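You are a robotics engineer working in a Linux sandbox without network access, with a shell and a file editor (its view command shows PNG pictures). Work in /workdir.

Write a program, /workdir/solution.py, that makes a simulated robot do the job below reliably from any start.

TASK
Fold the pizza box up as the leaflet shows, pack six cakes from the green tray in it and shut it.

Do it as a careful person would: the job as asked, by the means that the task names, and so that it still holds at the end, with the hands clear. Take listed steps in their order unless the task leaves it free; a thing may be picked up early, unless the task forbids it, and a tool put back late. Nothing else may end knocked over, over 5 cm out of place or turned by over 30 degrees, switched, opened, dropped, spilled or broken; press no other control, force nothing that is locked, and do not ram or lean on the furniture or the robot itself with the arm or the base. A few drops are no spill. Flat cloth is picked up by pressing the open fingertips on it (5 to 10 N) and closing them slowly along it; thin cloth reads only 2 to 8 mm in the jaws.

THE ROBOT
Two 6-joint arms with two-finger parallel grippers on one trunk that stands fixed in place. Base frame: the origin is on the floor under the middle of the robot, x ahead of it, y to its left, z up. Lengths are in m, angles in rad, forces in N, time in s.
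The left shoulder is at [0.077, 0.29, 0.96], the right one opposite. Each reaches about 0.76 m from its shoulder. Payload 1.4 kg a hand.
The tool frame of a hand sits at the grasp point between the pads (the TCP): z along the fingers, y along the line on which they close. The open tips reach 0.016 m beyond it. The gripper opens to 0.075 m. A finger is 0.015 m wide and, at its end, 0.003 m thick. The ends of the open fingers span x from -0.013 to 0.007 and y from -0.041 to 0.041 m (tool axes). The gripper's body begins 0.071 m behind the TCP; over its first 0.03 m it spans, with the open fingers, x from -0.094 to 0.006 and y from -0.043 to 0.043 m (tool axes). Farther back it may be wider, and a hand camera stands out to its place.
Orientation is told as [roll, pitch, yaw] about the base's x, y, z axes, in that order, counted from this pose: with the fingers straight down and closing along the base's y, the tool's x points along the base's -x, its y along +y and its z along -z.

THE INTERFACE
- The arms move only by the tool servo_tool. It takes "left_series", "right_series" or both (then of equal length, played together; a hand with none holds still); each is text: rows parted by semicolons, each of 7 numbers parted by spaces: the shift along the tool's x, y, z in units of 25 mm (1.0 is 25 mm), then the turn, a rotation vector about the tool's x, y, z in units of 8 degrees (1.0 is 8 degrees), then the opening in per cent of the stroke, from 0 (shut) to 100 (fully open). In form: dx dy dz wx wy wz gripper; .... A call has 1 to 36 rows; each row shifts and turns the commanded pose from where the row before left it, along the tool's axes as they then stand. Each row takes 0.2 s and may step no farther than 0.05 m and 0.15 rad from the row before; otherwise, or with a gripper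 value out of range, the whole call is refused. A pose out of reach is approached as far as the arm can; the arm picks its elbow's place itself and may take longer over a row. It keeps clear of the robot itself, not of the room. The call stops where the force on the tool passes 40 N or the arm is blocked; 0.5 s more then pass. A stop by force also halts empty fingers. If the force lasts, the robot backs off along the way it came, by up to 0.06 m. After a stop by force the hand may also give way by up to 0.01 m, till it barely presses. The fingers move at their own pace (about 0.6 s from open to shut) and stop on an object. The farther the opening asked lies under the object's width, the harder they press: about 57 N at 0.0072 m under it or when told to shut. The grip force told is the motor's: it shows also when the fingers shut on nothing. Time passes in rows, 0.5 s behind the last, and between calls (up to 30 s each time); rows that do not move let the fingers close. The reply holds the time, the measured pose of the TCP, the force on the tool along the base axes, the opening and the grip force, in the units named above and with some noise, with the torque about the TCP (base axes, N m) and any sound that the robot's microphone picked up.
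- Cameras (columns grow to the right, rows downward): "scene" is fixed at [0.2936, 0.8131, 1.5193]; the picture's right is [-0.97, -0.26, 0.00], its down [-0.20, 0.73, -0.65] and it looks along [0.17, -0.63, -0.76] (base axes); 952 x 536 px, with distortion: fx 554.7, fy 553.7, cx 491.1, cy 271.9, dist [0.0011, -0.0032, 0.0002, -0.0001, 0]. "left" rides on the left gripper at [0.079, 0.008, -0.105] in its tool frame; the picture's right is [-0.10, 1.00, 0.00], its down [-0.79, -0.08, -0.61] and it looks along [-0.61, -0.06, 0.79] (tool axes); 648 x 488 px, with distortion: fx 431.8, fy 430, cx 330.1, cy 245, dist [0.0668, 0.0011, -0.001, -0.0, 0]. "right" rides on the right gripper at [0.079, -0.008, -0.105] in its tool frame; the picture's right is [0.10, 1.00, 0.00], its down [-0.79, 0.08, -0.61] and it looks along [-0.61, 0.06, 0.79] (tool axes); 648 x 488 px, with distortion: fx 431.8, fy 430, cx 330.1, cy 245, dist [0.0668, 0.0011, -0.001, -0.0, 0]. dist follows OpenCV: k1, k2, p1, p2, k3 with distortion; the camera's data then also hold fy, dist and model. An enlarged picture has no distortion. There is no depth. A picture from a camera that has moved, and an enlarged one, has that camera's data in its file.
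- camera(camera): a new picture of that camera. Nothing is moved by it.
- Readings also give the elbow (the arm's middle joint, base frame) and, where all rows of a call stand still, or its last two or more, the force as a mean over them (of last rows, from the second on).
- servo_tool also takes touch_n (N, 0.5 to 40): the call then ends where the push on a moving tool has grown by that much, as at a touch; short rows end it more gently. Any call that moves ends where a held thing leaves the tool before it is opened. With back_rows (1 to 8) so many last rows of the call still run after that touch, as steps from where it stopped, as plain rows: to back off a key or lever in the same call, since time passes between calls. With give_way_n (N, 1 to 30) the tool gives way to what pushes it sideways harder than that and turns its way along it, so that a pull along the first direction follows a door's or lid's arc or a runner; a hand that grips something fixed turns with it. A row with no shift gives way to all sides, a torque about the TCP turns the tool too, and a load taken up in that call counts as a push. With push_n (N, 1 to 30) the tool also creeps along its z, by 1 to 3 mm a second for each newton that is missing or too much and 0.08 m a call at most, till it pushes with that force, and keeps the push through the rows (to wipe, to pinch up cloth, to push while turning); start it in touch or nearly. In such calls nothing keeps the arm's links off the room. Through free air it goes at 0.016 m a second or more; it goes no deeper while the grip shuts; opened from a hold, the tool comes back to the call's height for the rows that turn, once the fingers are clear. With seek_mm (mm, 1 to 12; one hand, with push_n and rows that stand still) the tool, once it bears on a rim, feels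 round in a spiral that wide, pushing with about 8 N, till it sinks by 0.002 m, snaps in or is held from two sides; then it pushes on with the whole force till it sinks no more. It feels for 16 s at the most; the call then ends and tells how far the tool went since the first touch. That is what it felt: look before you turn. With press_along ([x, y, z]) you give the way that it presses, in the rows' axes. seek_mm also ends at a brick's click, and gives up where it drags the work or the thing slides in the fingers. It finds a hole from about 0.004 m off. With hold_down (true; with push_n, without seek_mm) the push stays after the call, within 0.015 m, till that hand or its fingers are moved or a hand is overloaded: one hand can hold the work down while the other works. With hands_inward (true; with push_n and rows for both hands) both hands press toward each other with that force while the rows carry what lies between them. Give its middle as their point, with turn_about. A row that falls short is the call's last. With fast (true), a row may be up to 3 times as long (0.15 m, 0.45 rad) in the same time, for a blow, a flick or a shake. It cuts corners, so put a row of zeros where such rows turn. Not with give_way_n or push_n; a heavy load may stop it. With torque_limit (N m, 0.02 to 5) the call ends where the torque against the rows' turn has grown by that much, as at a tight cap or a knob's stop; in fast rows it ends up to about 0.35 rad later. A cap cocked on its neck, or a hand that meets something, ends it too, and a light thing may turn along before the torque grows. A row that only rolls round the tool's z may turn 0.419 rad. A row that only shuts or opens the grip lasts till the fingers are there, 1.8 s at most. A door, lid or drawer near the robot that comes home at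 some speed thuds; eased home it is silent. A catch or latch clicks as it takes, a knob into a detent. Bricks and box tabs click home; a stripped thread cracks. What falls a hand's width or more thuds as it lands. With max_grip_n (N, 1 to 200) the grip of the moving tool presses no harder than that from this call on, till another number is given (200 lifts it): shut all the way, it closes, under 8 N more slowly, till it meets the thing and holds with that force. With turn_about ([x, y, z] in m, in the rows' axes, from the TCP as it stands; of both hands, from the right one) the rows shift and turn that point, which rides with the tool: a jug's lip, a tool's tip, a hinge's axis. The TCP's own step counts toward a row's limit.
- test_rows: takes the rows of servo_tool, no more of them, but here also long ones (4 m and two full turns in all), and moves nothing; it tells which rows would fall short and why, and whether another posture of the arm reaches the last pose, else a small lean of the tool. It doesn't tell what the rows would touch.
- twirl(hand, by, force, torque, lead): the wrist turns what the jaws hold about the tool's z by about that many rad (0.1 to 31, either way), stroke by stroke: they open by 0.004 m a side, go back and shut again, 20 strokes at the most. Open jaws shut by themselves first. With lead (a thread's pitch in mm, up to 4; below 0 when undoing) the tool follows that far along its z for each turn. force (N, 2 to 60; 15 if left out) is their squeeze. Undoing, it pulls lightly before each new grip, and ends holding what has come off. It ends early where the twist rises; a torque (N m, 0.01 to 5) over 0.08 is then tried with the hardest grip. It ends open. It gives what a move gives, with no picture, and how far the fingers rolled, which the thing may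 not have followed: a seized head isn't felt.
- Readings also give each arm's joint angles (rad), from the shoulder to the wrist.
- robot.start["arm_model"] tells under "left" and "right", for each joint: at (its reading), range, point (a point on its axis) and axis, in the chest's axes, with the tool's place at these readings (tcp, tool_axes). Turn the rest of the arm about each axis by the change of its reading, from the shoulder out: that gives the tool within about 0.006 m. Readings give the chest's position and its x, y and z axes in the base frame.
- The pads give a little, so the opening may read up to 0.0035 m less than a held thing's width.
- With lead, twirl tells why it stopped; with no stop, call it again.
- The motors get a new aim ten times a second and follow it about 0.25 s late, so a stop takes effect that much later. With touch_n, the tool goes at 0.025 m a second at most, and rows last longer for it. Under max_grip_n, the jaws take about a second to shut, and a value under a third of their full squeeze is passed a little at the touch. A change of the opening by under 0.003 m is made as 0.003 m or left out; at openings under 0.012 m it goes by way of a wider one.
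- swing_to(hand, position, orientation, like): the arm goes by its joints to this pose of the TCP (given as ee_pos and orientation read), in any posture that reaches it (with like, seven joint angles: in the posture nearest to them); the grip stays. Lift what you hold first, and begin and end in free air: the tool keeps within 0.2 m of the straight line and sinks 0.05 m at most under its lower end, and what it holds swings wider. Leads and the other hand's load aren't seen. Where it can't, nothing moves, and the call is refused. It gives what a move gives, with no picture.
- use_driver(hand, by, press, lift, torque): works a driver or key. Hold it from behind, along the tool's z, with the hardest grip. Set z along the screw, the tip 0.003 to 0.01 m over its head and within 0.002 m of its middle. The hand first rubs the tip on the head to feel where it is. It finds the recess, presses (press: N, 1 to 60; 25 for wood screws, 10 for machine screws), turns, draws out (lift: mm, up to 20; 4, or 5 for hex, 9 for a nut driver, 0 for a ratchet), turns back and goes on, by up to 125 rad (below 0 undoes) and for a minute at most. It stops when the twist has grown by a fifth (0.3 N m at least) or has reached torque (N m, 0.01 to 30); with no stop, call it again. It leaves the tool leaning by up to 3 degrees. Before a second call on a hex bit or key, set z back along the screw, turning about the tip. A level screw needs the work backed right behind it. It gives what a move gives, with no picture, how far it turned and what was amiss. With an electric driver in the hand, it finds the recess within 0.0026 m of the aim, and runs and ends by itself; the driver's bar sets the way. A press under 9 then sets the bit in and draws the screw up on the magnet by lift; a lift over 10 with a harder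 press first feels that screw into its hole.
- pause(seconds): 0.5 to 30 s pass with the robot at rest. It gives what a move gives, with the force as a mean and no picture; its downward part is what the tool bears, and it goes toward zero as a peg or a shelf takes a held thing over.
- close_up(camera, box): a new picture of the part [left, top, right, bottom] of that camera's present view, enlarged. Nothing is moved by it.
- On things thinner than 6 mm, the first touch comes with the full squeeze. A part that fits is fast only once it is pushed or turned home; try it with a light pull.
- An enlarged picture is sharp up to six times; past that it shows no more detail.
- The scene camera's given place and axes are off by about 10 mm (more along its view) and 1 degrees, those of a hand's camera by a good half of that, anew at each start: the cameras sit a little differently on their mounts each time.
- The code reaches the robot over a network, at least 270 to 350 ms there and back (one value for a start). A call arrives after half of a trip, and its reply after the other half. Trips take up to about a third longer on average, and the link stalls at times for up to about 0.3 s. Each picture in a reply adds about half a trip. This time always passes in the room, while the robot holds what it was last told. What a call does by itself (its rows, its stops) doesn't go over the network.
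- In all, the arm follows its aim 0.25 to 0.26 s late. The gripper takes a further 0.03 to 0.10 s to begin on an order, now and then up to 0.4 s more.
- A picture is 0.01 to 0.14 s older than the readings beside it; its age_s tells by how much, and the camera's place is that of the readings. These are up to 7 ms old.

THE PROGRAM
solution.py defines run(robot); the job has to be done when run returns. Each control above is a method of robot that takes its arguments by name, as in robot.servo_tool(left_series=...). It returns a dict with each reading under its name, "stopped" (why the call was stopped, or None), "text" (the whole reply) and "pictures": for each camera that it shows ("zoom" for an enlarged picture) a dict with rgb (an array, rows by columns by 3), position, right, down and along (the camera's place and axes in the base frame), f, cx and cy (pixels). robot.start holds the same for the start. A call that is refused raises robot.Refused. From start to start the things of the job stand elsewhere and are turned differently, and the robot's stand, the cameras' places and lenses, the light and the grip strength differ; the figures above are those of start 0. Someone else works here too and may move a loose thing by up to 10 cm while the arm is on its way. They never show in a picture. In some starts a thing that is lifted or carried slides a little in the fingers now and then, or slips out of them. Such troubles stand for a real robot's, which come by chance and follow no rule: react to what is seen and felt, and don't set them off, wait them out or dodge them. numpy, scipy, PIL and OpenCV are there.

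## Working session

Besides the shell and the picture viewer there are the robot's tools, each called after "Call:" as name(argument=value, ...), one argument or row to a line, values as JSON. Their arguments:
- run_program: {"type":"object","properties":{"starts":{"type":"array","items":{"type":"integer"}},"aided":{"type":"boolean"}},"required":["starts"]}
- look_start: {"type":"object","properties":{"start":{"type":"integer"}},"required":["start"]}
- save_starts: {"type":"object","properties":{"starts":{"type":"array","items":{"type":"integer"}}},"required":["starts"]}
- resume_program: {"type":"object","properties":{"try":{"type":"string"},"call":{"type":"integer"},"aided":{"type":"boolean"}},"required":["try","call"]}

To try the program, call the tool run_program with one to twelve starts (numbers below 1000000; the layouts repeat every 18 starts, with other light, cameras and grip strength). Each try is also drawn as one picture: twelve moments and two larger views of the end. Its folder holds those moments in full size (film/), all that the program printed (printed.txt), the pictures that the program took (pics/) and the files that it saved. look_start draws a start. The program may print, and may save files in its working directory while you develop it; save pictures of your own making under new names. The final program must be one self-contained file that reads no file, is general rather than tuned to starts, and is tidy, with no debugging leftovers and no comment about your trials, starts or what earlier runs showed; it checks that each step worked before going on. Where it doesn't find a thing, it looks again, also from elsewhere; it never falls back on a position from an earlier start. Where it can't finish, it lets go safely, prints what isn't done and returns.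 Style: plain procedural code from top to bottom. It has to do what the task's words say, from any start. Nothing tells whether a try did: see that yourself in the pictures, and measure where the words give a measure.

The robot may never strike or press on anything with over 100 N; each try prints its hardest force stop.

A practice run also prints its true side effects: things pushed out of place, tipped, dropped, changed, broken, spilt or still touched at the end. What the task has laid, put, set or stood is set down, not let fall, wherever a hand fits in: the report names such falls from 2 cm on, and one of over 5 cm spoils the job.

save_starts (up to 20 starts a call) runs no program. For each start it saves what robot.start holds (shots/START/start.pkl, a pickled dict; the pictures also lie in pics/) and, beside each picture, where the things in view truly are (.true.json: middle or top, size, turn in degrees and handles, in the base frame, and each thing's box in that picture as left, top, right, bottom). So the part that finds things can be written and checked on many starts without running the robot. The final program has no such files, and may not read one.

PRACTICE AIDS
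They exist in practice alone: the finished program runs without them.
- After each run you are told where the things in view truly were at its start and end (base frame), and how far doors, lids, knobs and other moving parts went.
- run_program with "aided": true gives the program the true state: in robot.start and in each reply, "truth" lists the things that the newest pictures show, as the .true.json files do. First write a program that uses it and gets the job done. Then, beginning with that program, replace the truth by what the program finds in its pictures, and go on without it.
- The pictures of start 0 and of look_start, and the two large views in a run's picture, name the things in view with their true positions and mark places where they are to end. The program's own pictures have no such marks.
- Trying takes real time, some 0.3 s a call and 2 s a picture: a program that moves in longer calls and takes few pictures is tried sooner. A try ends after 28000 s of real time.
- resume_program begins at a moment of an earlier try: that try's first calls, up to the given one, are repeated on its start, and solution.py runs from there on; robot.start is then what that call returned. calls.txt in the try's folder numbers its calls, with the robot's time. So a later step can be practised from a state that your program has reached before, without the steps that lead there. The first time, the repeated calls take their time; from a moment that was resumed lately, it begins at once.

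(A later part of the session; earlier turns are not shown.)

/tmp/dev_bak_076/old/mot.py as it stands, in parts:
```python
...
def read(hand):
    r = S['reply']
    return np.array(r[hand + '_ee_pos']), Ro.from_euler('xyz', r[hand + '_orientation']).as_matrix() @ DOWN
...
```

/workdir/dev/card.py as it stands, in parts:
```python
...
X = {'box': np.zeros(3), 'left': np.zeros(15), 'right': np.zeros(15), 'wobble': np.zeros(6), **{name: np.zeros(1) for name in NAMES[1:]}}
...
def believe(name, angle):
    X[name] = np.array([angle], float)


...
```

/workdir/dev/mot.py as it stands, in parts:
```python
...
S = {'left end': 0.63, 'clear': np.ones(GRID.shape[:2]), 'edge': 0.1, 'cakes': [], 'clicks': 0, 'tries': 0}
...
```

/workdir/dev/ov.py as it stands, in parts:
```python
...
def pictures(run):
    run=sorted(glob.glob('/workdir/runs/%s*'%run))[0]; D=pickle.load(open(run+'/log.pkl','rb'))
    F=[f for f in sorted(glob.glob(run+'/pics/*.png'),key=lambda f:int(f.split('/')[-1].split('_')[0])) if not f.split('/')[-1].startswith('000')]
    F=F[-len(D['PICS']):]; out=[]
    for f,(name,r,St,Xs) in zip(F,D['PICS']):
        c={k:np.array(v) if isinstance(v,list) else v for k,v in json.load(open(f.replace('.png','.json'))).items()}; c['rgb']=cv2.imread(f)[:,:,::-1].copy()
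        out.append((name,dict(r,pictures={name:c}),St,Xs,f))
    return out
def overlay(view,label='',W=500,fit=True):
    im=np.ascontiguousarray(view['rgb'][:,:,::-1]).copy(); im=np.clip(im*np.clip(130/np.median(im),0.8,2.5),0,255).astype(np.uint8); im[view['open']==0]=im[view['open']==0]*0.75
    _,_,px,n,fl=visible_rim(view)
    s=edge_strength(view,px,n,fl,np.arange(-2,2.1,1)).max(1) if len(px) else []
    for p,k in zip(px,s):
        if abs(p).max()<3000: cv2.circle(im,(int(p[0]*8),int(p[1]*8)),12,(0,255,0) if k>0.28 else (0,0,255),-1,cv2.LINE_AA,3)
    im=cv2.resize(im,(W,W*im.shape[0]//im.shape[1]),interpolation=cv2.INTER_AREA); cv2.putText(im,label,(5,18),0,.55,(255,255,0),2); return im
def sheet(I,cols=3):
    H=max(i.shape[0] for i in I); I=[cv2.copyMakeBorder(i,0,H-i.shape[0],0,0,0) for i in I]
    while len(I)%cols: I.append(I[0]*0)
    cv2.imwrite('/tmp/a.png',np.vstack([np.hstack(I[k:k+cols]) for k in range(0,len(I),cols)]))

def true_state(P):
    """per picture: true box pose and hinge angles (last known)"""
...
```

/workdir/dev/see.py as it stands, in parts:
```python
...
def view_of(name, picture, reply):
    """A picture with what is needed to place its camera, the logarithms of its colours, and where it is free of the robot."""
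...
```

```bash
cd /workdir; cat dev/dbg.py dev/ov.py dev/mock.py dev/scan.py dev/rl.py dev/ed.py
```

```text
import sys, pickle, copy, time, traceback
LOG, PICS, FLAGS, MOCK, AID = [], [], [], False, False
T0 = time.time()
np.set_printoptions(suppress=True, linewidth=250)
def note(*a):
    s = ' '.join(str(x) for x in a)
    if MOCK: return print(s)
    open('dbg.txt', 'a').write(s + '\n')
    if s.startswith(('TROUBLE', 'OVERRIDE', 'AGAIN')): FLAGS.append(s[:60])
def dump():
    if not MOCK: pickle.dump(dict(LOG=LOG, PICS=PICS, clear=S['clear'].astype(np.float16)), open('log.pkl', 'wb'))
def state():
    return copy.deepcopy(({k: v for k, v in S.items() if k not in ('robot', 'reply', 'clear')}, X))
def stage(what, tried):
    note('=== %s try %d t=%.0f call %d real %.0f cpu %.0f' % (what, tried, S['reply']['time'], S.get('calls', 0), time.time() - T0, time.process_time()))
    if tried: note('AGAIN', what)
    LOG.append(({k: v for k, v in S['reply'].items() if k != 'pictures'} | {'stage': what, 'call': S.get('calls', 0)}, *state())); dump()
    if S['reply']['time'] > S.get('limit', 3300): raise SystemError('too long')
def log():
    r = S['reply']
    extra = [l for l in r['text'].split('\n') if not l.startswith(('time', 'left_', 'right_', 'chest', 'left joints', 'right joints', 'stops so far', 'hardest press')) or 'stopped' in l]
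    if ''.join(extra): note('  >>', ' '.join(extra)[:260])
    LOG.append(({k: v for k, v in r.items() if k not in ('pictures', 'truth')} | {'call': -S.get('calls', 0), 'aims': [S['aim', h] for h in HANDS], 'sent': [S['sent', h] for h in HANDS], 'X': dict(X)}, None, None))
def logpic(name, r):
    if 'truth' in r: S['reply'] = dict(S['reply'], truth=r['truth']); S.setdefault('T', {}).update(truth())
    f = sys._getframe(); by = {}
    while f: by[f.f_code.co_name] = {k: f.f_locals[k] for k in ('hinges', 'guesses') if k in f.f_locals}; f = f.f_back
    PICS.append((name, {k: v for k, v in r.items() if k != 'pictures'} | {'call': S.get('calls', 0), 'by': by}, *state()))
class Counted:
    def __init__(s, robot): s.robot, s.start = robot, robot.start
    def __getattr__(s, name):
        def call(**k):
            S['calls'] = S.get('calls', 0) + 1
            return getattr(s.robot, name)(**k)
        return call
def truth():
    return {t['name'].replace('pizza box ', '').replace('left', 'near').replace('right', 'far').replace('lid wing', 'wing'): t for t in S['reply'].get('truth', []) if t['name'] != 'cake'}
def true_box():
    b = S['T']['pizza box']; return np.array([*b['centre'][:2], (np.radians(b['yaw']) + 1.57) % np.pi - 1.57])
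def ab(n): return ''.join(w[0] for w in n.split()).upper()
def show(tag='', hands=()):
    if MOCK: return
    T = truth(); r = S['reply']; s = '%s t=%.0f' % (tag, r['time'])
    if 'pizza box' in T:
        b = T['pizza box']; b = '%.0f,%.0f,%.0f/%s' % (*np.multiply(b['centre'][:2], 1000), b['yaw'], b['tilt'])
        if b != S.get('shownbox'): s += ' box ' + b
        S['shownbox'] = b
    s += ' ' + ' '.join('%s=%.0f' % (ab(n), t['now']) for n, t in T.items() if 'now' in t and abs(t['now'] - S.get('shown' + n, 0)) > 1.4 and not S.update({'shown' + n: t['now']}))
    for h in hands:
        p, R = measured(h); o, B = box_frame(); a = S['aim', h]
        s += ' | %s d%s r%s F%s g%.0f' % (np.round(B.T @ (p - o) * 1000).astype(int), np.round(B.T @ (p - a[0]) * 1000).astype(int), np.round(B.T @ Rotation.from_matrix(R @ a[1].T).as_rotvec(degrees=True)).astype(int), np.round(B.T @ r[h + '_wrist_force']).astype(int), r[h + '_grip_width'] * 1000)
    note(s)
def peep(tag, hand):
    if not MOCK: picture(hand); show(tag, HANDS)
def info(tag, hand, plane, which=1):
    if MOCK: return
    F = S['reply'][hand + '_wrist_force']
    show('%s %s F%s' % (tag, np.round(fingertip(hand, plane, which) * 1000).astype(int), np.round(np.array([plane[1], UP]) @ F).astype(int)))
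def bearings_info():
    if 'T' in S: S['gauge'] = (X['box'] - true_box()) * [1, 1, 0]
    note('bearings box', np.round(X['box'] * [1000, 1000, 57.3]), 'edge %.3f' % S['edge'], 'gauge', np.round(S.get('gauge', np.zeros(3)) * 1000))
def box_error(): return np.round((X['box'] - S['gauge'] - true_box()) * [1000, 1000, 57.3], 1)
def compare(hinges, found):
    if 'gauge' not in S:
        note('  seen', np.round(X['box'] * [1000, 1000, 57.3]), ' '.join('%s %.0f' % (ab(n), angle_of(n)) for n in hinges)); return found
    e = box_error(); T = S['T']
    note('  seen', np.round(X['box'] * [1000, 1000, 57.3]), 'err', e, ' '.join('%s %.0f/%.0f' % (ab(n), angle_of(n), T[n]['now']) for n in NAMES[1:] if n in T and (n in hinges or abs(angle_of(n) - T[n]['now']) > 5)))
    if AID:
        if not found or (abs(e) > [12, 12, 4]).any(): note('OVERRIDE box', found); X['box'] = true_box() + S['gauge']
        for n in hinges:
            if n in T and abs(angle_of(n) - T[n]['now']) > 8: note('OVERRIDE', n); believe(n, T[n]['now'])
    return found or AID
def look_info(views):
    e = box_error() if 'gauge' in S else np.zeros(3)
    note('  look %.2f' % support(*views), [len(visible_rim(v)[0]) for v in views], 'err', e, *(np.round((measured(v['name'])[0] - supposing_arm(v['name'])) * 1000, 1) for v in views))
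    if AID and 'gauge' in S and support(*views) < 0.42 and (abs(e) < [10, 10, 3]).all(): note('OVERRIDE look'); return True
def supposing_arm(h):
    now = X[h]; X[h] = S['calibrated', h]; p = measured(h)[0]; X[h] = now; return p
def cakes_info(view, found):
    T = [np.array(t['centre']) + S['gauge'] for t in S['reply'].get('truth', []) if t['name'] == 'cake' and 'gauge' in S]
    note('  cakes', len(found), 'of', len(T), [tuple(int(x) for x in np.round((c - min(T, key=lambda t: np.linalg.norm(t - c)))[:2] * 1000)) for c in found if T],
         'in', [tuple(int(x) for x in np.round(box_frame()[1].T @ (c - on_box(0, 0)) * 1000))[:2] for c in found if np.linalg.norm(c - on_box(0, 0)) < 0.12])
def resume(robot, run, call):
    D = pickle.load(open('/workdir/runs/%s/log.pkl' % run, 'rb'))
    r, St, Xs = [l for l in D['LOG'] if l[0].get('call') == call][0]
    S.update(St); X.update(Xs); S['clear'] = D['clear'].astype(np.float32); S['robot'], S['reply'] = Counted(robot), robot.start
    note('resumed', r['stage'], r['time'], robot.start['time'])
WORST = {}
def check(paths):
    if not MOCK: return
    n = max(len(p) for p in paths.values()); P = {h: paths.get(h, [S['aim', h]] * n)[:36] for h in HANDS}
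    where = '<'.join([f.name for f in traceback.extract_stack()[::-1] if f.name not in ('check', 'play', 'go', '<lambda>', '<module>', 'achieve', 'run', 'job', 'fold', '<listcomp>')][:2])
    def flag(kind, value, limit):
        if value < limit: note('  !%s %.0f' % (kind, value * 1000), where)
    flag('CLOSE', min(apart(claimed('left', a), claimed('right', b)) for a, b in zip(P['left'], P['right'])), 0.028)
    flag('NEAR', min(apart(spheres('left', a), spheres('right', b)) for a, b in zip(P['left'], P['right'])), 0.02)
    for h in paths:
        B = [spheres(h, a) for a in P[h]]
        flag('REACH ' + h, min(readings(h, a)[1] for a in P[h]), 0.01)
        flag('LOW ' + h, min((C[14:, 2] - C[14:, 3]).min() for C in B) - TABLE, 0.02)
        flag('ROOM ' + h, min(leeway(h, a) for a in P[h]), 0.008)
        if ('travel' in where or 'park' in where) and not P[h][-1][3].any(): flag('CARD ' + h, min(off_card(C) for C in B), 0.005)
        if len(S['cakes']) and 'cake' not in where: flag('CAKE ' + h, min(apart(C, np.array([(*c[:2], c[2] + 0.012, 0.026) for c in S['cakes']])) for C in B), 0.005)
def plan_info(hand, how, aim, poses, merit):
    h = other(hand); busy = np.vstack([claimed(hand, p) for p in poses])
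    hw = [x if isinstance(x, str) else round(float(x), 3) for x in how if not isinstance(x, (dict, tuple, np.ndarray))]
    note('plan %.2f' % merit, hand, hw, 'room%.0f/%.0f' % (min(leeway(hand, p) for p in poses) * 1000, leeway(h, aim) * 1000), 'm%.2f' % margin(hand, *poses), '| hold', np.round(box_frame()[1].T @ (aim[0] - on_box(0, 0)) * 1000).astype(int)[:2], 'lean%.0f' % np.degrees(np.arccos(-aim[1][2, 2])), 'm%.2f' % margin(h, aim), 'apart%.0f' % (apart(claimed(h, aim), busy) * 1000), 'card%.0f' % (off_card(spheres(h, aim)[2:]) * 1000), 'F%.0f' % aim[3][2])
def mock_bearings():
    S['edge'] = S['mock edge']
def mock_cakes(view):
    S['cakes'] = list(S['mock cakes'])
"""offline helpers: pictures of a run with the logged state"""
import sys,pickle,glob,json
exec(open('/workdir/solution.py').read())
def pictures(run):
    run=sorted(glob.glob('/workdir/runs/%s*'%run))[0]; D=pickle.load(open(run+'/log.pkl','rb'))
    F=[f for f in sorted(glob.glob(run+'/pics/*.png'),key=lambda f:int(f.split('/')[-1].split('_')[0])) if not f.split('/')[-1].startswith('000')]
    F=F[-len(D['PICS']):]; out=[]
    for f,(name,r,St,Xs) in zip(F,D['PICS']):
        c={k:np.array(v) if isinstance(v,list) else v for k,v in json.load(open(f.replace('.png','.json'))).items()}; c['rgb']=cv2.imread(f)[:,:,::-1].copy()
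        out.append((name,dict(r,pictures={name:c}),St,Xs,f))
    return out
def overlay(view,label='',W=500,fit=True):
    im=np.ascontiguousarray(view['rgb'][:,:,::-1]).copy(); im=np.clip(im*np.clip(130/np.median(im),0.8,2.5),0,255).astype(np.uint8); im[view['open']==0]=im[view['open']==0]*0.75
    _,_,px,n,fl=visible_rim(view)
    s=edge_strength(view,px,n,fl,np.arange(-2,2.1,1)).max(1) if len(px) else []
    for p,k in zip(px,s):
        if abs(p).max()<3000: cv2.circle(im,(int(p[0]*8),int(p[1]*8)),12,(0,255,0) if k>0.28 else (0,0,255),-1,cv2.LINE_AA,3)
    im=cv2.resize(im,(W,W*im.shape[0]//im.shape[1]),interpolation=cv2.INTER_AREA); cv2.putText(im,label,(5,18),0,.55,(255,255,0),2); return im
def sheet(I,cols=3):
    H=max(i.shape[0] for i in I); I=[cv2.copyMakeBorder(i,0,H-i.shape[0],0,0,0) for i in I]
    while len(I)%cols: I.append(I[0]*0)
    cv2.imwrite('/tmp/a.png',np.vstack([np.hstack(I[k:k+cols]) for k in range(0,len(I),cols)]))

def true_state(P):
    """per picture: true box pose and hinge angles (last known)"""
    A={}; b=None; out=[]
    for name,r,St,Xs,f in P:
        S['reply']=r; T=truth(); fresh={n:float(t['now']) for n,t in T.items() if n in X and 'now' in t}; A.update(fresh)
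        if 'pizza box' in T: b=np.array([*T['pizza box']['centre'][:2],(np.radians(T['pizza box']['yaw'])+1.57)%np.pi-1.57])
        out.append((b,dict(A),fresh))
    return out
"""dry run with perfect arms and no vision: python3 dev/mock.py 'starts' -> /tmp/mock/START.txt, prints the flags"""
import sys,pickle,os,io,contextlib,numpy as np,cv2,re
from scipy.spatial.transform import Rotation as Ro
from multiprocessing import Pool
EDGE=[.23,.35,.19,.24,.28,.29,.25,.19,.165,.23,.24,.18,.22,.19,.18,.28,.24,.19]
TRAY={12:(.4,-.15,0),0:(.457,-.142,24),1:(.545,-.171,-91),2:(.351,-.259,-146),4:(.494,-.113,-58),7:(.43,-.146,-135),8:(.351,-.077,121),9:(.459,-.293,-116),11:(.378,-.109,-70),14:(.427,-.163,89),15:(.525,-.057,-9),16:(.462,-.143,-174),17:(.386,-.189,103)}
SRC=open('/workdir/solution.py').read()
class Robot:
    class Refused(Exception): pass
    def __init__(s,k,G):
        s.G=G; s.start=pickle.load(open(f'/workdir/shots/{k}/start.pkl','rb')); s.start.pop('truth',None); s.r={k:v for k,v in s.start.items() if k!='pictures'}; s.r.update(text='',stopped=None); s.t=0; s.n=0; s.pics=0
    def servo_tool(s,**k):
        s.n+=1; G=s.G
        for h in G['HANDS']:
            if h+'_series' in k:
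                tip,R=G['read_pose'](s.r,h); p=tip-R@G['TIP']; rows=k[h+'_series'].split(';'); assert len(rows)<=36
                for row in rows:
                    x=np.array(row.split(),float); assert np.isfinite(x).all(); p=p+R@x[:3]*.025; R=R@G['turned'](np.radians(x[3:6]*8))
                s.r=dict(s.r,**{h+'_ee_pos':list(p),h+'_orientation':list(Ro.from_matrix(R@G['DOWN'].T).as_euler('xyz')),h+'_grip_width':x[6]*.00075})
        s.t+=len(rows)*.2+.9; s.r['time']=s.t; return dict(s.r,pictures={})
    def camera(s,camera): s.pics+=1; s.t+=.6; return dict(text='',stopped=None,pictures={camera:s.start['pictures'][camera]})
    def pause(s,seconds): s.t+=seconds; return dict(s.r,pictures={})
def world(k):
    import json,glob
    G={'__name__':'sol'}; exec(compile(SRC,'solution.py','exec'),G); G['MOCK']=True; S=G['S']
    real=G['measured']; G['measured']=lambda h: (S['aim',h][0]+G['FLEX']*S['aim',h][3][:3],S['aim',h][1]) if ('aim',h) in S else real(h)
    S['mock edge']=EDGE[k]; C=[]; tray=dict(centre=TRAY[k][:2],yaw=TRAY[k][2]) if k in TRAY else None
    for f in glob.glob(f'/workdir/shots/{k}/pics/*.true.json'):
        for t in (lambda j:j if isinstance(j,list) else j['things'])(json.load(open(f))):
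            if t['name']=='green tray': tray=t
    a=np.radians(tray['yaw']); S['mock cakes']=[np.array([*tray['centre'][:2],.744])+G['turned']([0,0,a])@[u,v,0] for u in (-.0395,.0395) for v in (-.079,0,.079)]
    G['snap']=lambda n:G['picture'](n); G['cakes_in']=lambda v:[]; G['calibrate']=lambda *a:[None]; G['take_stock']=lambda *a:0
    return G,Robot(k,G)
def one(k):
    G,r=world(k); out=io.StringIO()
    with contextlib.redirect_stdout(out):
        try: G['run'](r)
        except Exception: import traceback; print('  !CRASH',traceback.format_exc()[-600:].replace('\n',' / '))
    os.makedirs('/tmp/mock',exist_ok=True); t=out.getvalue(); open(f'/tmp/mock/{k}.txt','w').write(t)
    res=[]; st=''; W={}
    for l in t.split('\n'):
        if l.startswith('==='): st=re.sub(r' try.*|folding the |=== ','',l)[:22]
        m=re.match(r'  !(\D+) (-?\d+) (.*)',l)
        if m and 'CRASH' not in l: key=st,m[1],m[3].split('<')[0]; W[key]=min(W.get(key,999),int(m[2]))
        elif l.startswith('plan ') and 0!=float(l.split()[1])<(.0 if 'ear' in st or 'wing' in st or 'flap' in st else .2): W[st,l[:10],'']=''
        elif l.startswith(('TROUBLE','  !','TIGHT','SHIFT')): W[st,l[:700],'']=''
    return '%d t=%.0f calls %d pics %d: '%(k,r.t,r.n,r.pics)+'; '.join('%s: %s %s %s'%(a,b.replace('right','r').replace('left','l'),v,c) for (a,b,c),v in W.items())
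if __name__=='__main__':
    with Pool(2) as P:
        for s in P.imap(one,eval('['+sys.argv[1]+']')): print(s,flush=True)
"""python3 dev/scan.py LAYOUT 'xs' 'ys' 'yaws' steps: merit of each step's plan by box place, with the place's own room"""
import sys,itertools,io,contextlib; sys.path.insert(0,'/workdir/dev')
import numpy as np, mock
from multiprocessing import Pool
class Done(Exception): pass
k=int(sys.argv[1]); G,r=mock.world(k); S,X=G['S'],G['X']
with contextlib.redirect_stdout(io.StringIO()):
    G['begin'](r); G['get_bearings']()
S['tray']=np.array(S['mock cakes'])
def plan_info(hand,how,aim,poses,merit): raise Done(merit,hand[0],G['margin'](hand,*poses),[x for x in how if isinstance(x,(int,float))])
G['plan_info']=plan_info; G['better_place']=lambda *a:None
N,F='near','far'
ST={'bn':({},lambda:G['break_side'](N)),'bf':({},lambda:G['break_side'](F)),'sn':({'near side':9,'far side':9},lambda:G['fold_side'](N)),'sf':({'near side':87,'far side':9},lambda:G['fold_side'](F))}
A={'near side':87,'far side':87}
ST['en']=(dict(A),lambda:G['fold_ear'](N,'front')); A['near front ear']=82; ST['ef']=(dict(A),lambda:G['fold_ear'](F,'front')); A['far front ear']=82
ST['tb']=(dict(A),G['break_front']); A['front wall']=8; ST['rf']=(dict(A),G['raise_front']); A['front wall']=44; ST['ro']=(dict(A),G['roll_front'])
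def be(u): G['fold_ear'](F if u>0 else N,'back')
A.update({n:90 for n in ('front wall','wall top','inner wall')}); ST['kn']=(dict(A),lambda:be(-1)); A['near back ear']=90; ST['kf']=(dict(A),lambda:be(1)); A['far back ear']=90; ST['li']=(dict(A),G['raise_lid'])
def one(p):
    out=[]
    for s in sys.argv[5].split(','):
        for n in G['NAMES'][1:]: G['believe'](n,ST[s][0].get(n,0))
        X['box']=np.array([p[0],p[1],np.radians(p[2])])
        if not out:
            pts=G['placed'](G['RIM'],G['RIM_PANEL']); room=min(G['off_room'](np.c_[pts,np.zeros(len(pts))]),G['cdist'](pts[:,:2],S['tray'][:,:2]).min()-.06)
            if room<float(sys.argv[6] if len(sys.argv)>6 else .005): return
        try: ST[s][1]()
        except Done as d: m,h,mg,how=d.args; out.append('%s %5.2f %s%3d'%(s,m,h,how[2] if len(how)>2 and s not in('en','ef','kn','kf') else 0))
        except G['Trouble']: out.append('%s  none     '%s)
    return '%.2f %.2f %3d room%s | '%(*p,np.round(G['box_room']()*1000))+' | '.join(out)
with Pool(2) as P:
    for l in P.imap(one,list(itertools.product(*[eval('['+a+']') for a in sys.argv[2:5]]))):
        if l: print(l,flush=True)
"""exec after solution.py: load(run) -> LOG, PICS; at(run, text) restores the state of that stage"""
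import pickle,numpy as np
def load(run):
    D=pickle.load(open(f'/workdir/runs/{run}/log.pkl','rb')); S['clear']=D['clear'].astype(np.float32); return D['LOG'],D['PICS']
def restore(entry):
    St,Xs=copy.deepcopy(entry[-2:]); S.update(St); X.update(Xs)
def sub(f,a,b,n=1):
    f='/workdir/dev/'+f; s=open(f).read(); assert s.count(a)>=1,(f,a); open(f,'w').write(s.replace(a,b) if n==0 else s.replace(a,b,n))
def block(f,start,end,new):
    f='/workdir/dev/'+f; s=open(f).read(); a=s.index(start); b=s.index(end,a+1) if end else len(s); open(f,'w').write(s[:a]+new+s[b:])
```

```bash
cd /workdir; ls runs | tail -30 | tr '\n' ' '; echo; for k in 17 14 3 13 0 1 8 9; do echo "--- $k"; grep -E '^===|seen|TROUBLE' runs/076_start$k/dbg.txt | sed -e 's/ call.*//' -e 's/folding the //' | cut -c1-120 | awk '/^===/{printf "%s%s", (NR>1?"\n":""), $0; next}{printf " |%s", $0}' | sed -e 's/  */ /g' | cut -c1-170 | head -14; done
```

```text
067_start3 068_start3 069_start3 070_start3 071_start3 072_start3 073_start0 073_start1 073_start11 073_start14 073_start15 073_start16 073_start17 073_start2 073_start4 073_start7 073_start8 073_start9 074_start13 074_start3 074_start6 075_start13 076_start0 076_start1 076_start13 076_start14 076_start17 076_start3 076_start8 076_start9 
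--- 17
=== bring [390. 254. 16.] 0.162 -> 0.020 try 0 t=85 | seen [383. 249. 9.] err [ 2. 1.5 -0.1] 
=== bring [390. 254. 16.] 0.043 -> 0.020 try 0 t=128 | seen [392. 253. 13.] err [ 2.6 1.6 -0. ] 
=== near side try 0 t=170 | seen [391. 254. 13.] err [ 1.9 2.2 -0.1] NS 9/9
=== far side try 0 t=223 | seen [395. 250. 13.] err [ 5.7 -1.3 0.3] FS 87/8
=== near side try 0 t=276 | seen [400. 251. 13.] err [10.1 0. 0.4] FS 87/8 NS 76/80 NFE 0/-11 NBE 0/-11
=== near side try 1 t=328 | seen [402. 247. 14.] err [11. -2.4 0.7] FS 87/8 NS 74/77 NFE 0/-11 NBE 0/-11
=== near side try 2 t=379 |TROUBLE the box is not where it was | seen [397. 251. 13.] err [5.5 1.7 0. ] FS 87/8 NS 74/77 NFE 0/-11 NBE 0/-11
=== near side try 3 t=414 | seen [394. 251. 13.] err [ 3.3 2.7 -0. ] FS 87/8 NS 74/75 NFE 0/-11 NBE 0/-11 |TROUBLE final near side
--- 14
=== bring [380. 316. 17.] 0.101 -> 0.060 try 0 t=84 | seen [387. 303. 0.] err [3.5 0.1 0.3] 
=== bring [380. 316. 17.] 0.088 -> 0.060 try 0 t=128 | seen [385. 306. 2.] err [ 2. -0.1 0.8] 
=== bring [380. 316. 17.] 0.088 -> 0.060 try 0 t=173 | seen [384. 307. 3.] err [2. 0.4 0.7] 
=== near side try 0 t=220 | seen [383. 310. 3.] err [3.1 0.5 0.3] NS 10/8
=== far side try 0 t=281 | seen [384. 308. 3.] err [ 2. -0. 0.4] FS 6/7
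=== near side try 0 t=332 | seen [384. 307. 3.] err [ 2.4 -0.5 0.4] NS 87/84 NFE 0/-10 NBE 0/-10
=== far side try 0 t=390 | seen [375. 314. 8.] err [ 2. -0.3 0.4] FS 73/77 NFE 0/-10 NBE 0/-10
=== far side try 1 t=439 | seen [373. 315. 9.] err [0.6 0.4 1. ] FS 85/88 FFE 0/-17 NFE 0/-10 FBE 0/-17 NBE 0/-10
=== bring [390. 220. 14.] 0.085 -> 0.009 try 0 t=494 | seen [387. 238. 13.] err [ 0.7 2.3 -0.1] FFE 0/-17 NFE 0/-10 FBE 0/-17 NBE 0/-10
=== near front ear try 0 t=534 | seen [390. 237. 13.] err [ 3.9 1.4 -0. ] NS 86/85 FFE 0/-17 NFE 83/83 FBE 0/-17 NBE 0/-10
=== far front ear try 0 t=598 | seen [391. 236. 13.] err [ 5.5 0.3 -0.1] FS 84/85 FFE 83/83 FBE 0/-17 NBE 0/-10
=== front wall try 0 t=667 | seen [390. 238. 13.] err [3.2 0.6 0.9] FW 8/8 FBE 0/-17 NBE 0/-8
=== front wall try 0 t=711 | seen [386. 240. 13.] err [-1.3 3. 0.5] FW 44/43 FBE 0/-17 NBE 0/-8
=== rolling over the front wall try 0 t=754 | seen [398. 221. 13.] err [ 5.8 -2.4 0.3] FW 57/52 WT 40/51 IW 73/65 FFE 90/83 NFE 90/84 FBE 0/-17 NBE 0/-8
--- 3
=== bring [390. 220. 14.] 0.093 -> 0.009 try 0 t=82 | seen [401. 222. 12.] err [2.8 0.4 0.7] 
=== near side try 0 t=131 | seen [400. 223. 12.] err [2. 0.6 0.6] NS 10/9
=== far side try 0 t=181 | seen [401. 221. 12.] err [ 2.9 -1. -0.2] FS 7/8
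=== near side try 0 t=234 | seen [403. 222. 12.] err [ 5.1 -0.3 -0.3] NS 91/89 NFE 0/-35 NBE 0/-35
=== far side try 0 t=289 | seen [399. 224. 15.] err [ 4.3 -1.7 1.1] FS 83/83 FFE 0/-11 NFE 0/-35 FBE 0/-11 NBE 0/-35
=== near front ear try 0 t=341 | seen [401. 226. 15.] err [6.4 0.3 0.7] NS 82/82 FFE 0/-11 NFE -5/-27 FBE 0/-11 NBE 0/-35
=== near front ear try 1 t=407 | seen [401. 227. 15.] err [6.4 0. 0.6] NS 84/84 FFE 0/-11 NFE 83/83 FBE 0/-11 NBE 0/-35
=== far front ear try 0 t=473 | seen [402. 226. 14.] err [ 5.1 -0.7 -0.2] FS 79/81 FFE 82/80 FBE 0/-11 NBE 0/-35
=== front wall try 0 t=544 | seen [405. 227. 14.] err [ 7.8 -0.6 1.2] FW 78/8 FBE 0/-11 NBE 0/-25
=== rolling over the front wall try 0 t=589 | seen [389. 219. 13.] err [ 9.2 -3.3 0.8] FW 10/8 FS 79/61 FFE 90/79 NFE 90/83 FBE 0/-8 NBE 0/-25
=== rolling over the front wall try 1 t=685 | seen [370. 215. 13.] err [ 7.1 -1.8 0.1] FW 73/7 FS 79/61 FFE 90/79 NFE 90/81 FBE 0/-8 NBE 0/-25
=== rolling over the front wall try 2 t=784 | seen [374. 211. 13.] err [ 9.4 -4. 0.1] FW 9/7 FS 79/61 FFE 90/79 NFE 90/83 FBE 0/-8 NBE 0/-25
=== rolling over the front wall try 3 t=887 | seen [369. 219. 13.] err [4.8 5.1 0.4] FW 67/7 WT 42/0 IW 12/0 FS 79/61 FFE 90/79 NFE 90/81 FBE 0/-8 NBE 0/-26 |TROUBLE fina
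--- 13
=== bring [390. 220. 14.] 0.237 -> 0.009 try 0 t=88 | seen [370. 207. -1.] err [ 3. 2.2 -0.3] 
=== bring [390. 220. 14.] 0.074 -> 0.009 try 0 t=132 | seen [383. 215. 5.] err [ 3.9 0.8 -0.2] 
=== bring [390. 220. 14.] 0.041 -> 0.009 try 0 t=182 | seen [386. 217. 7.] err [ 3.9 1.6 -0.5] 
=== near side try 0 t=232 | seen [383. 219. 7.] err [ 2. 1.6 -0.1] NS 10/8
=== far side try 0 t=285 | seen [386. 218. 7.] err [ 4.8 1.4 -0.8] FS 7/8
=== near side try 0 t=338 | seen [386. 217. 7.] err [ 5.1 0.3 -0.7] NS 89/87 NFE 0/-24 NBE 0/-24
=== far side try 0 t=393 | seen [387. 220. 9.] err [7.2 1.6 0.1] FS 74/79 FFE 0/-8 NFE 0/-24 FBE 0/-8 NBE 0/-24
=== far side try 1 t=446 | seen [392. 221. 9.] err [13.1 0.8 0.3] FS 79/84 FFE 0/-12 NFE 0/-24 FBE 0/-12 NBE 0/-24
=== near front ear try 0 t=498 | seen [387. 223. 9.] err [8. 2.7 0.1] FS 79/84 NS 86/87 FFE 0/-12 NFE -14/-18 FBE 0/-12 NBE 0/-23
=== near front ear try 1 t=564 | seen [385. 224. 9.] err [ 4.7 2.4 -0.1] FS 79/84 NS 88/87 FFE 0/-12 NFE 82/83 FBE 0/-12 NBE 0/-23
=== far front ear try 0 t=631 | seen [391. 222. 8.] err [ 7.2 1. -0.2] FS 79/82 FFE 80/79 FBE 0/-12 NBE 0/-23
=== front wall try 0 t=704 | seen [390. 222. 8.] err [ 6.4 1. -0.3] FW 8/8 FBE 0/-12 NBE 0/-23
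=== front wall try 0 t=748 | seen [383. 225. 8.] err [-0.5 4.5 -0.5] FW 42/43 FBE 0/-12 NBE 0/-23
=== rolling over the front wall try 0 t=793 | seen [390. 222. 8.] err [ 6.6 -0.5 -0.5] FW 88/89 WT 75/88 IW 100/91 FBE 0/-12 NBE 0/-23
--- 0
=== bring [390. 222. 14.] 0.140 -> 0.010 try 0 t=87 | seen [385. 220. -9.] err [ 2.4 -0.6 0.4] 
=== bring [390. 222. 14.] 0.124 -> 0.010 try 0 t=131 | seen [384. 218. -3.] err [3.8 0.2 1. ] 
=== bring [390. 222. 14.] 0.100 -> 0.010 try 0 t=182 | seen [385. 219. 1.] err [2.6 0.1 1.1] 
=== near side try 0 t=227 | seen [383. 219. 1.] err [ 1.5 -0.7 0.1] NS 9/8
=== far side try 0 t=282 | seen [398. 224. 1.] err [ 3.4 -0.3 0.6] FS 5/6
=== far side try 1 t=336 | seen [398. 224. 1.] err [3.5 0.5 0.8] FS 7/8
=== near side try 0 t=389 | seen [402. 222. 1.] err [ 7.8 -0.7 1. ] NS 89/89 NFE 0/-34 NBE 0/-34
=== far side try 0 t=444 | seen [404. 225. 2.] err [ 9.2 -1.1 0.9] FS 78/79 FFE 0/-9 NFE 0/-34 FBE 0/-9 NBE 0/-34
=== bring [390. 222. 14.] 0.068 -> 0.010 try 0 t=494 | seen [390. 222. 7.] err [ 8.7 -1.6 0.7] FFE 0/-9 NFE 0/-34 FBE 0/-9 NBE 0/-34
=== bring [390. 222. 14.] 0.033 -> 0.010 try 0 t=534 | seen [389. 223. 8.] err [ 8.9 -0.3 0.8] FFE 0/-9 NFE 0/-34 FBE 0/-9 NBE 0/-34
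=== near front ear try 0 t=581 | seen [388. 224. 8.] err [8. 1. 1.] NS 88/89 FFE 0/-9 NFE -13/-15 FBE 0/-9 NBE 0/-34
=== near front ear try 1 t=648 | seen [388. 225. 8.] err [8.7 1.8 1. ] NS 88/89 FFE 0/-9 NFE 82/83 FBE 0/-9 NBE 0/-34
=== far front ear try 0 t=714 | seen [389. 227. 8.] err [10.5 0.2 0.9] FS 66/65 FFE 74/75 FBE 0/-9 NBE 0/-34
=== front wall try 0 t=784 | seen [386. 229. 8.] err [7.3 0.7 0.8] FW 8/7 FBE 0/-9 NBE 0/-23
--- 1
=== bring [450. 220. 17.] 0.128 -> 0.060 try 0 t=91 | seen [462. 227. 20.] err [ 1.4 0.6 -0. ] 
=== bring [450. 220. 17.] 0.084 -> 0.060 try 0 t=133 | seen [461. 226. 19.] err [1.6 0.3 0.5] 
=== near side try 0 t=176 | seen [459. 226. 20.] err [-0.3 1.2 0.7] NS 10/9
=== far side try 0 t=227 | seen [461. 226. 20.] err [2.3 0.7 0.8] FS 6/7
=== near side try 0 t=274 | seen [461. 226. 20.] err [0.4 0.8 0.3] NS 14/13
=== near side try 1 t=321 | seen [461. 226. 20.] err [-0.2 1. 0.4] NS 92/88 NFE 0/-34 NBE 0/-34
=== far side try 0 t=374 | seen [458. 229. 22.] err [0.2 0.3 0.1] FS 75/78 FFE 0/-6 NFE 0/-34 FBE 0/-6 NBE 0/-34
=== far side try 1 t=423 | seen [458. 229. 23.] err [-0.5 0. 0.5] FS 78/84 FFE 0/-11 NFE 0/-34 FBE 0/-11 NBE 0/-34
=== bring [390. 220. 14.] 0.087 -> 0.010 try 0 t=471 | seen [406. 224. 19.] err [0.1 0.2 0.9] FS 78/83 FFE 0/-11 NFE 0/-34 FBE 0/-11 NBE 0/-34
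=== near front ear try 0 t=514 | seen [409. 225. 19.] err [2.8 0.9 1. ] FS 78/83 NS 79/77 FFE 0/-10 NFE -21/-21 FBE 0/-11 NBE 0/-33
=== near front ear try 1 t=580 | seen [409. 226. 19.] err [2.6 1.4 0.9] FS 78/83 NS 81/79 FFE 0/-10 NFE 82/83 FBE 0/-11 NBE 0/-33
=== far front ear try 0 t=651 | seen [411. 225. 19.] err [ 4.5 -0.3 0.9] FS 80/82 FFE 77/84 FBE 0/-10 NBE 0/-33
=== front wall try 0 t=721 | seen [413. 227. 19.] err [6.6 2.1 1. ] FW 8/8 FFE 77/83 FBE 0/-10 NBE 0/-25
=== front wall try 0 t=766 | seen [414. 228. 19.] err [6.9 2.7 0.9] FW 44/44 FFE 77/84 FBE 0/-10 NBE 0/-25
--- 8
=== bring [390. 284. 17.] 0.212 -> 0.032 try 0 t=90 | seen [399. 287. 20.] err [0.7 1.2 0.3] 
=== near side try 0 t=132 | seen [399. 287. 20.] err [0.2 0.3 0.2] NS 11/9
=== far side try 0 t=183 | seen [400. 286. 20.] err [1.7 0.2 0.5] FS 7/8
=== near side try 0 t=238 | seen [398. 287. 20.] err [-0.7 1.1 0.4] NS 13/11
=== near side try 1 t=289 | seen [398. 287. 20.] err [0.1 1. 0.3] NS 13/11
=== near side try 2 t=342 | seen [399. 287. 20.] err [0.4 1.4 0.4] NS 15/15
=== near side try 3 t=394 | seen [400. 287. 20.] err [1.5 1.4 0.4] NS 86/84 NFE 0/-18 NBE 0/-18
=== far side try 0 t=447 | seen [398. 290. 22.] err [1.8 1.2 0.1] FS 80/86 FFE 0/-11 NFE 0/-18 FBE 0/-11 NBE 0/-18
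=== bring [390. 284. 17.] 0.069 -> 0.032 try 0 t=506 | seen [398. 289. 21.] err [1.8 1.8 0.3] FS 80/86 FFE 0/-11 NFE 0/-18 FBE 0/-11 NBE 0/-18
=== bring [390. 284. 17.] 0.058 -> 0.032 try 0 t=552 | seen [397. 288. 21.] err [ 2. 1.1 -0.1] FS 80/86 FFE 0/-11 NFE 0/-18 FBE 0/-11 NBE 0/-18
=== bring [390. 284. 17.] 0.055 -> 0.032 try 0 t=593 | seen [396. 287. 20.] err [1.6 0.9 0.4] FS 80/85 FFE 0/-11 NFE 0/-18 FBE 0/-11 NBE 0/-18
=== near front ear try 0 t=634 | seen [397. 288. 21.] err [2.6 0.6 0.8] FS 80/85 NS 86/84 FFE 0/-11 NFE 83/82 FBE 0/-11 NBE 0/-18
=== far front ear try 0 t=701 | seen [395. 288. 21.] err [1.1 0.9 0.2] FS 77/81 FFE 79/80 FBE 0/-11 NBE 0/-18
=== front wall try 0 t=773 | seen [398. 290. 20.] err [3.5 0.3 0.2] FW 8/8 FBE 0/-11 NBE 0/-18
--- 9
=== bring [390. 220. 14.] 0.277 -> 0.009 try 0 t=92 | seen [409. 195. -3.] err [ 0.4 -0.6 0.4] 
=== bring [390. 220. 14.] 0.083 -> 0.009 try 0 t=131 | seen [396. 211. 4.] err [-0.1 -0.4 1.1] 
=== bring [390. 220. 14.] 0.045 -> 0.009 try 0 t=175 | seen [397. 211. 5.] err [ 2.1 -1.1 0.8] 
=== near side try 0 t=216 | seen [394. 212. 5.] err [ 0.1 -0.2 0.8] NS 10/9
=== far side try 0 t=267 | seen [396. 210. 5.] err [ 1.7 -2.3 1.2] FS 7/8
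=== near side try 0 t=320 | seen [400. 210. 5.] err [ 5.9 -1.5 1. ] NS 82/83 NFE 0/-13 NBE 0/-13
=== far side try 0 t=372 | seen [396. 215. 6.] err [ 3.3 -0.1 0.5] FS 77/79 FFE 0/-8 NFE 0/-13 FBE 0/-8 NBE 0/-13
=== bring [390. 220. 14.] 0.036 -> 0.009 try 0 t=424 | seen [397. 215. 8.] err [ 6.7 -1. 1.2] FFE 0/-8 NFE 0/-13 FBE 0/-8 NBE 0/-13
=== bring [390. 220. 14.] 0.033 -> 0.009 try 0 t=465 | seen [398. 215. 8.] err [ 7.4 -2.1 1.2] FFE 0/-8 NFE 0/-13 FBE 0/-8 NBE 0/-13
=== bring [390. 220. 14.] 0.034 -> 0.009 try 0 t=508 | seen [397. 215. 9.] err [ 7.3 -1.8 0.9] FFE 0/-8 NFE 0/-13 FBE 0/-8 NBE 0/-13
=== near front ear try 0 t=552 | seen [400. 220. 8.] err [11.1 2.5 0.3] NS 79/82 FFE 0/-8 NFE 83/83 FBE 0/-8 NBE 0/-12
=== far front ear try 0 t=618 | seen [396. 217. 7.] err [ 2.7 -1. 0.3] FS 72/74 FFE 78/78 FBE 0/-8 NBE 0/-12
=== front wall try 0 t=688 | seen [398. 216. 7.] err [ 3.1 -3. -0. ] FW 10/9 FBE 0/-8 NBE 0/-12
=== front wall try 0 t=732 | seen [396. 218. 7.] err [ 1.4 -1.4 -0.1] FW 44/44 FBE 0/-8 NBE 0/-12
```

```bash
cd /workdir; cat > /tmp/v1.py <<'E'
exec(open('/workdir/dev/ov.py').read())
I=[]
def pick(run,h,nth):
    P=pictures(run); T=true_state(P)
    idx=[i for i,p in enumerate(P) if 'inspect' in p[1]['by'] and h in p[1]['by']['inspect'].get('hinges',())]
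    for i in idx[2*nth:2*nth+2]:
        name,r,St,Xs,f=P[i]; S.update(St); X.update(Xs); b,A,_=T[i]
        X['box']=b+St['gauge']
        for n,a in A.items(): believe(n,a)
        I.append(overlay(view_of(name,r['pictures'][name],r),run+' '+name,W=640))
pick('076_start17','far side',0); pick('076_start3','front wall',0); pick('076_start0','lid flap',0)
sheet(I,2)
E
python3 /tmp/v1.py
```

```text
(no output)
```

View /tmp/a.png

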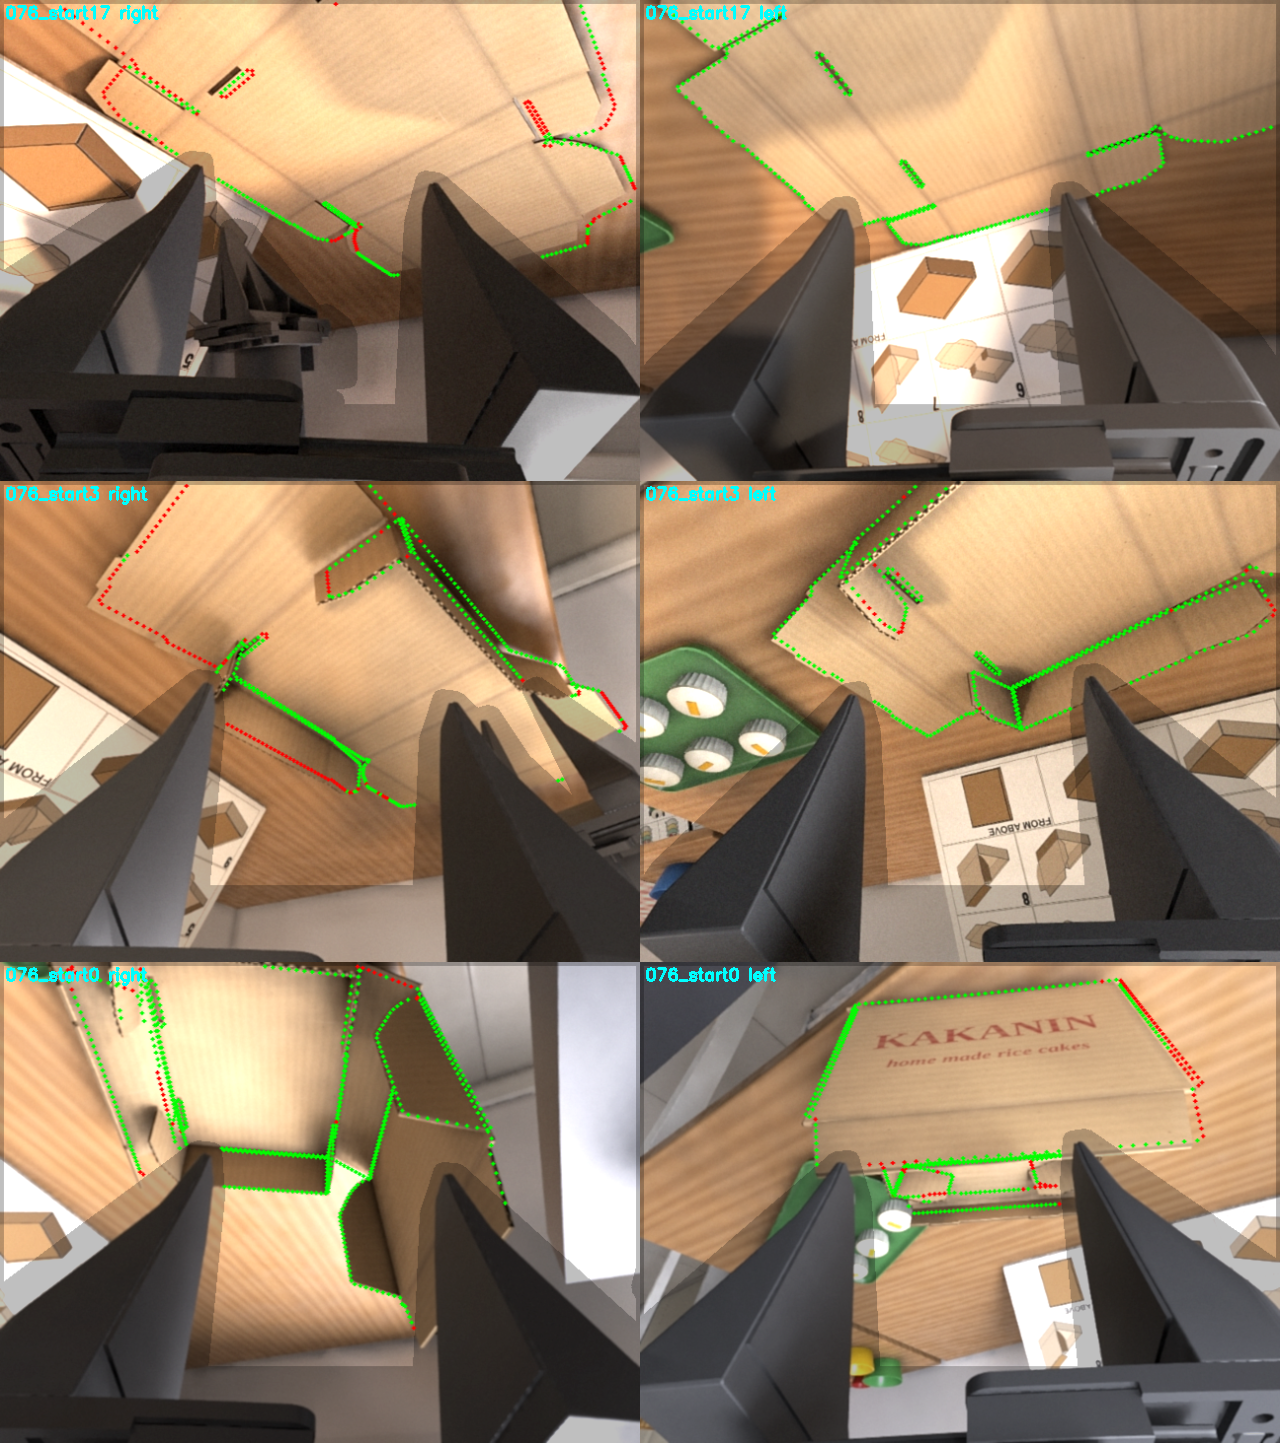

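```bash
cd /workdir; for k in 17 14 3 13 0 1 8 9; do echo "--- $k"; grep -B4 -A2 -E '^reached .* F' runs/076_start$k/dbg.txt | grep -E '^reached|^plan|^dwell|^off' | grep -v 'FW' | cut -c1-110 | awk '/^reached/{printf "%s", $0; next} /^off/{ $1="";$2="";$3="";$4="";$5=""; print " ||" $0}' | head -4; grep -A3 'side try' runs/076_start$k/dbg.txt | grep '^plan' | cut -c1-100 | tail -n +3 | head -3; done
```

```text
--- 17
reached 147 F15 [-37  24] F[ 8 16] t=308 box 390,252,13/0 NS=147 NFE=-26 NBE=-26 ||     t=312 NS=80 NFE=-11 NBE=-11
reached 177 F15 [-42   2] F[6 9] t=360  ||     -1] t=363 NS=77
reached 177 F15 [-41   3] F[ 5 10] t=446 NS=80 ||     t=450 NS=75
plan 0.37 right [-0.015, -1.0, -36.0] room32/77 m0.24 | hold [55 15] lean40 m0.93 apart50 card10 F-1
plan 0.37 right [-0.015, -1.0, -36.0] room38/82 m0.21 | hold [55 15] lean40 m0.93 apart50 card10 F-1
plan 0.37 right [-0.015, -1.0, -42.0] room43/84 m0.36 | hold [55 15] lean40 m0.93 apart53 card10 F-1
--- 14
reached 146 F12 [-37  24] F[4 9] t=370 NFE=-25 ||     t=373 NFE=-10 NS=84
reached 150 F15 [-39  23] F[ 5 11] t=420 box 378,308,8/0 FS=142 FBE=-16 ||     t=422 FS=77 FBE=-3
reached 147 F15 [-39  25] F[ 6 10] t=474 FBE=-36 ||     t=477 FS=88 FBE=-17 FFE=-17
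plan 0.37 right [-0.045, -1.0, -42.0] room18/88 m0.36 | hold [ 55 -10] lean15 m0.34 apart48 card18 F
plan 0.34 left [0.015, 1.0, -6.0] room51/47 m0.35 | hold [-55 -60] lean28 m0.36 apart59 card13 F-10
plan 0.34 left [0.015, 1.0, -6.0] room70/43 m0.41 | hold [-55 -60] lean28 m0.36 apart64 card10 F-10
--- 3
reached 156 F15 [-43  19] F[ 3 10] t=270 NFE=-70 NS=158 ||     t=273 NS=89 NFE=-35
reached 151 F15 [-43  24] F[ 7 12] t=320 FS=147 FBE=-28 ||     t=323 FS=83 FBE=-11 FFE=-11
plan 0.39 right [-0.045, -1.0, -24.0] room39/78 m0.27 | hold [ 55 -10] lean30 m0.63 apart54 card15 F
plan 0.32 left [0.015, -1.0, -12.0] room51/63 m0.34 | hold [-55 -60] lean42 m0.94 apart92 card10 F-1
--- 13
reached 149 F15 [-39  23] F[ 4 12] t=375 NS=151 NFE=-42 ||     t=378 NS=87 NFE=-24 NBE=-24
reached 146 F15 [-36  24] F[ 6 12] t=424 box 385,221,9/0 FS=145 FFE=-22 FBE=-22 ||     t=427 FS=79 FFE=-8 FBE=-8
reached 150 F15 [-40  23] F[ 6 13] t=476 FS=147 FFE=-29 FBE=-29 ||     t=479 box 386,223,9/0 FS=84 FFE=-12 FBE=-12
plan 0.39 right [-0.045, -1.0, -24.0] room20/180 m0.40 | hold [ 55 -10] lean30 m0.64 apart55 card15 
plan 0.35 left [-0.015, 1.0, -12.0] room161/52 m0.32 | hold [-55 -60] lean28 m0.34 apart50 card8 F-1
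plan 0.35 left [-0.015, 1.0, -12.0] room158/54 m0.31 | hold [-55 -60] lean28 m0.34 apart52 card7 F-1
--- 0
reached 155 F15 [-44  20] F[1 9] t=424 NS=158 ||     t=428 NS=89
reached 147 F15 [-38  24] F[ 6 11] t=474 box 410,215,1/0 FS=145 FFE=-22 FBE=-22 ||     t=477 FS=79 FFE=-9 FBE=-9
plan 0.39 right [-0.015, -1.0, -36.0, -1.0] room28/148 m0.37 | hold [119  15] lean15 m0.46 apart61 c
plan 0.39 right [-0.045, -1.0, -30.0] room29/151 m0.49 | hold [ 55 -10] lean30 m0.61 apart58 card15 
plan 0.34 left [-0.015, 1.0, -12.0] room121/102 m0.30 | hold [-55 -60] lean31 m0.75 apart37 card10 F
--- 1
reached 22 F15 [41 19] F[12 19] t=301 box 467,220,20/0 NS=27 ||     t=305 box 469,220,20/0 NS=14
reached 150 F15 [-40  23] F[ 4 11] t=354 NFE=-56 NS=155 ||     t=357 NFE=-34 NS=88
reached 146 F14 [-34  23] F[ 6 11] t=404 box 465,222,22/0 FS=143 FFE=-18 FBE=-18 ||     t=406 FS=78 FFE=-6 FBE=-6
reached 151 F14 [-37  20] F[ 6 10] t=452 FS=146 FFE=-28 FBE=-27 ||     t=455 FS=84 FFE=-11 FBE=-11
plan 0.31 right [-0.045, -1.0, -42.0] room120/175 m0.19 | hold [ 55 -10] lean21 m0.72 apart52 card18
plan 0.31 right [-0.045, -1.0, -42.0] room121/134 m0.18 | hold [ 55 -10] lean15 m0.24 apart48 card19
plan 0.37 left [-0.015, 1.0, -24.0] room119/140 m0.22 | hold [-55 -60] lean31 m0.30 apart79 card11 F
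--- 8
reached 177 F15 [-42   2] F[ 4 10] t=268  ||     t=272
reached 177 F15 [-43   2] F[ 5 11] t=321  ||     t=324
reached 19 F15 [42 17] F[14 20] t=373 box 401,287,20/0 NS=27reached 146 F15 [-35  24] F[ 5 13] t=427 NFE=-33 NS=148 NBE=-33 ||     t=430 NFE=-18 NS=84 NBE=-18
reached 146 F15 [-36  25] F[6 9] t=484 FFE=-26 FBE=-26 ||     t=487 FS=86 FFE=-11 FBE=-11
plan 0.36 right [-0.045, -1.0, -42.0] room61/31 m0.14 | hold [ 55 -35] lean30 m0.65 apart55 card15 F
plan 0.36 right [-0.045, -1.0, -42.0] room58/33 m0.15 | hold [ 55 -35] lean30 m0.67 apart55 card15 F
plan 0.36 right [-0.045, -1.0, -42.0] room58/53 m0.15 | hold [ 55 -10] lean30 m0.70 apart71 card15 F
--- 9
reached 146 F15 [-34  23] F[ 6 12] t=354 NS=148 NFE=-30 ||     t=357 NS=83 NFE=-13
reached 147 F15 [-37  24] F[ 4 12] t=403 box 395,210,6/0 FS=145 FFE=-22 FBE=-22 ||     t=406 FS=79 FFE=-8 FBE=-8
plan 0.36 right [-0.045, -1.0, -24.0] room28/179 m0.37 | hold [ 55 -10] lean30 m0.65 apart51 card15 
plan 0.34 left [-0.015, 1.0, -12.0] room152/65 m0.36 | hold [-55 -60] lean28 m0.43 apart36 card11 F-
```

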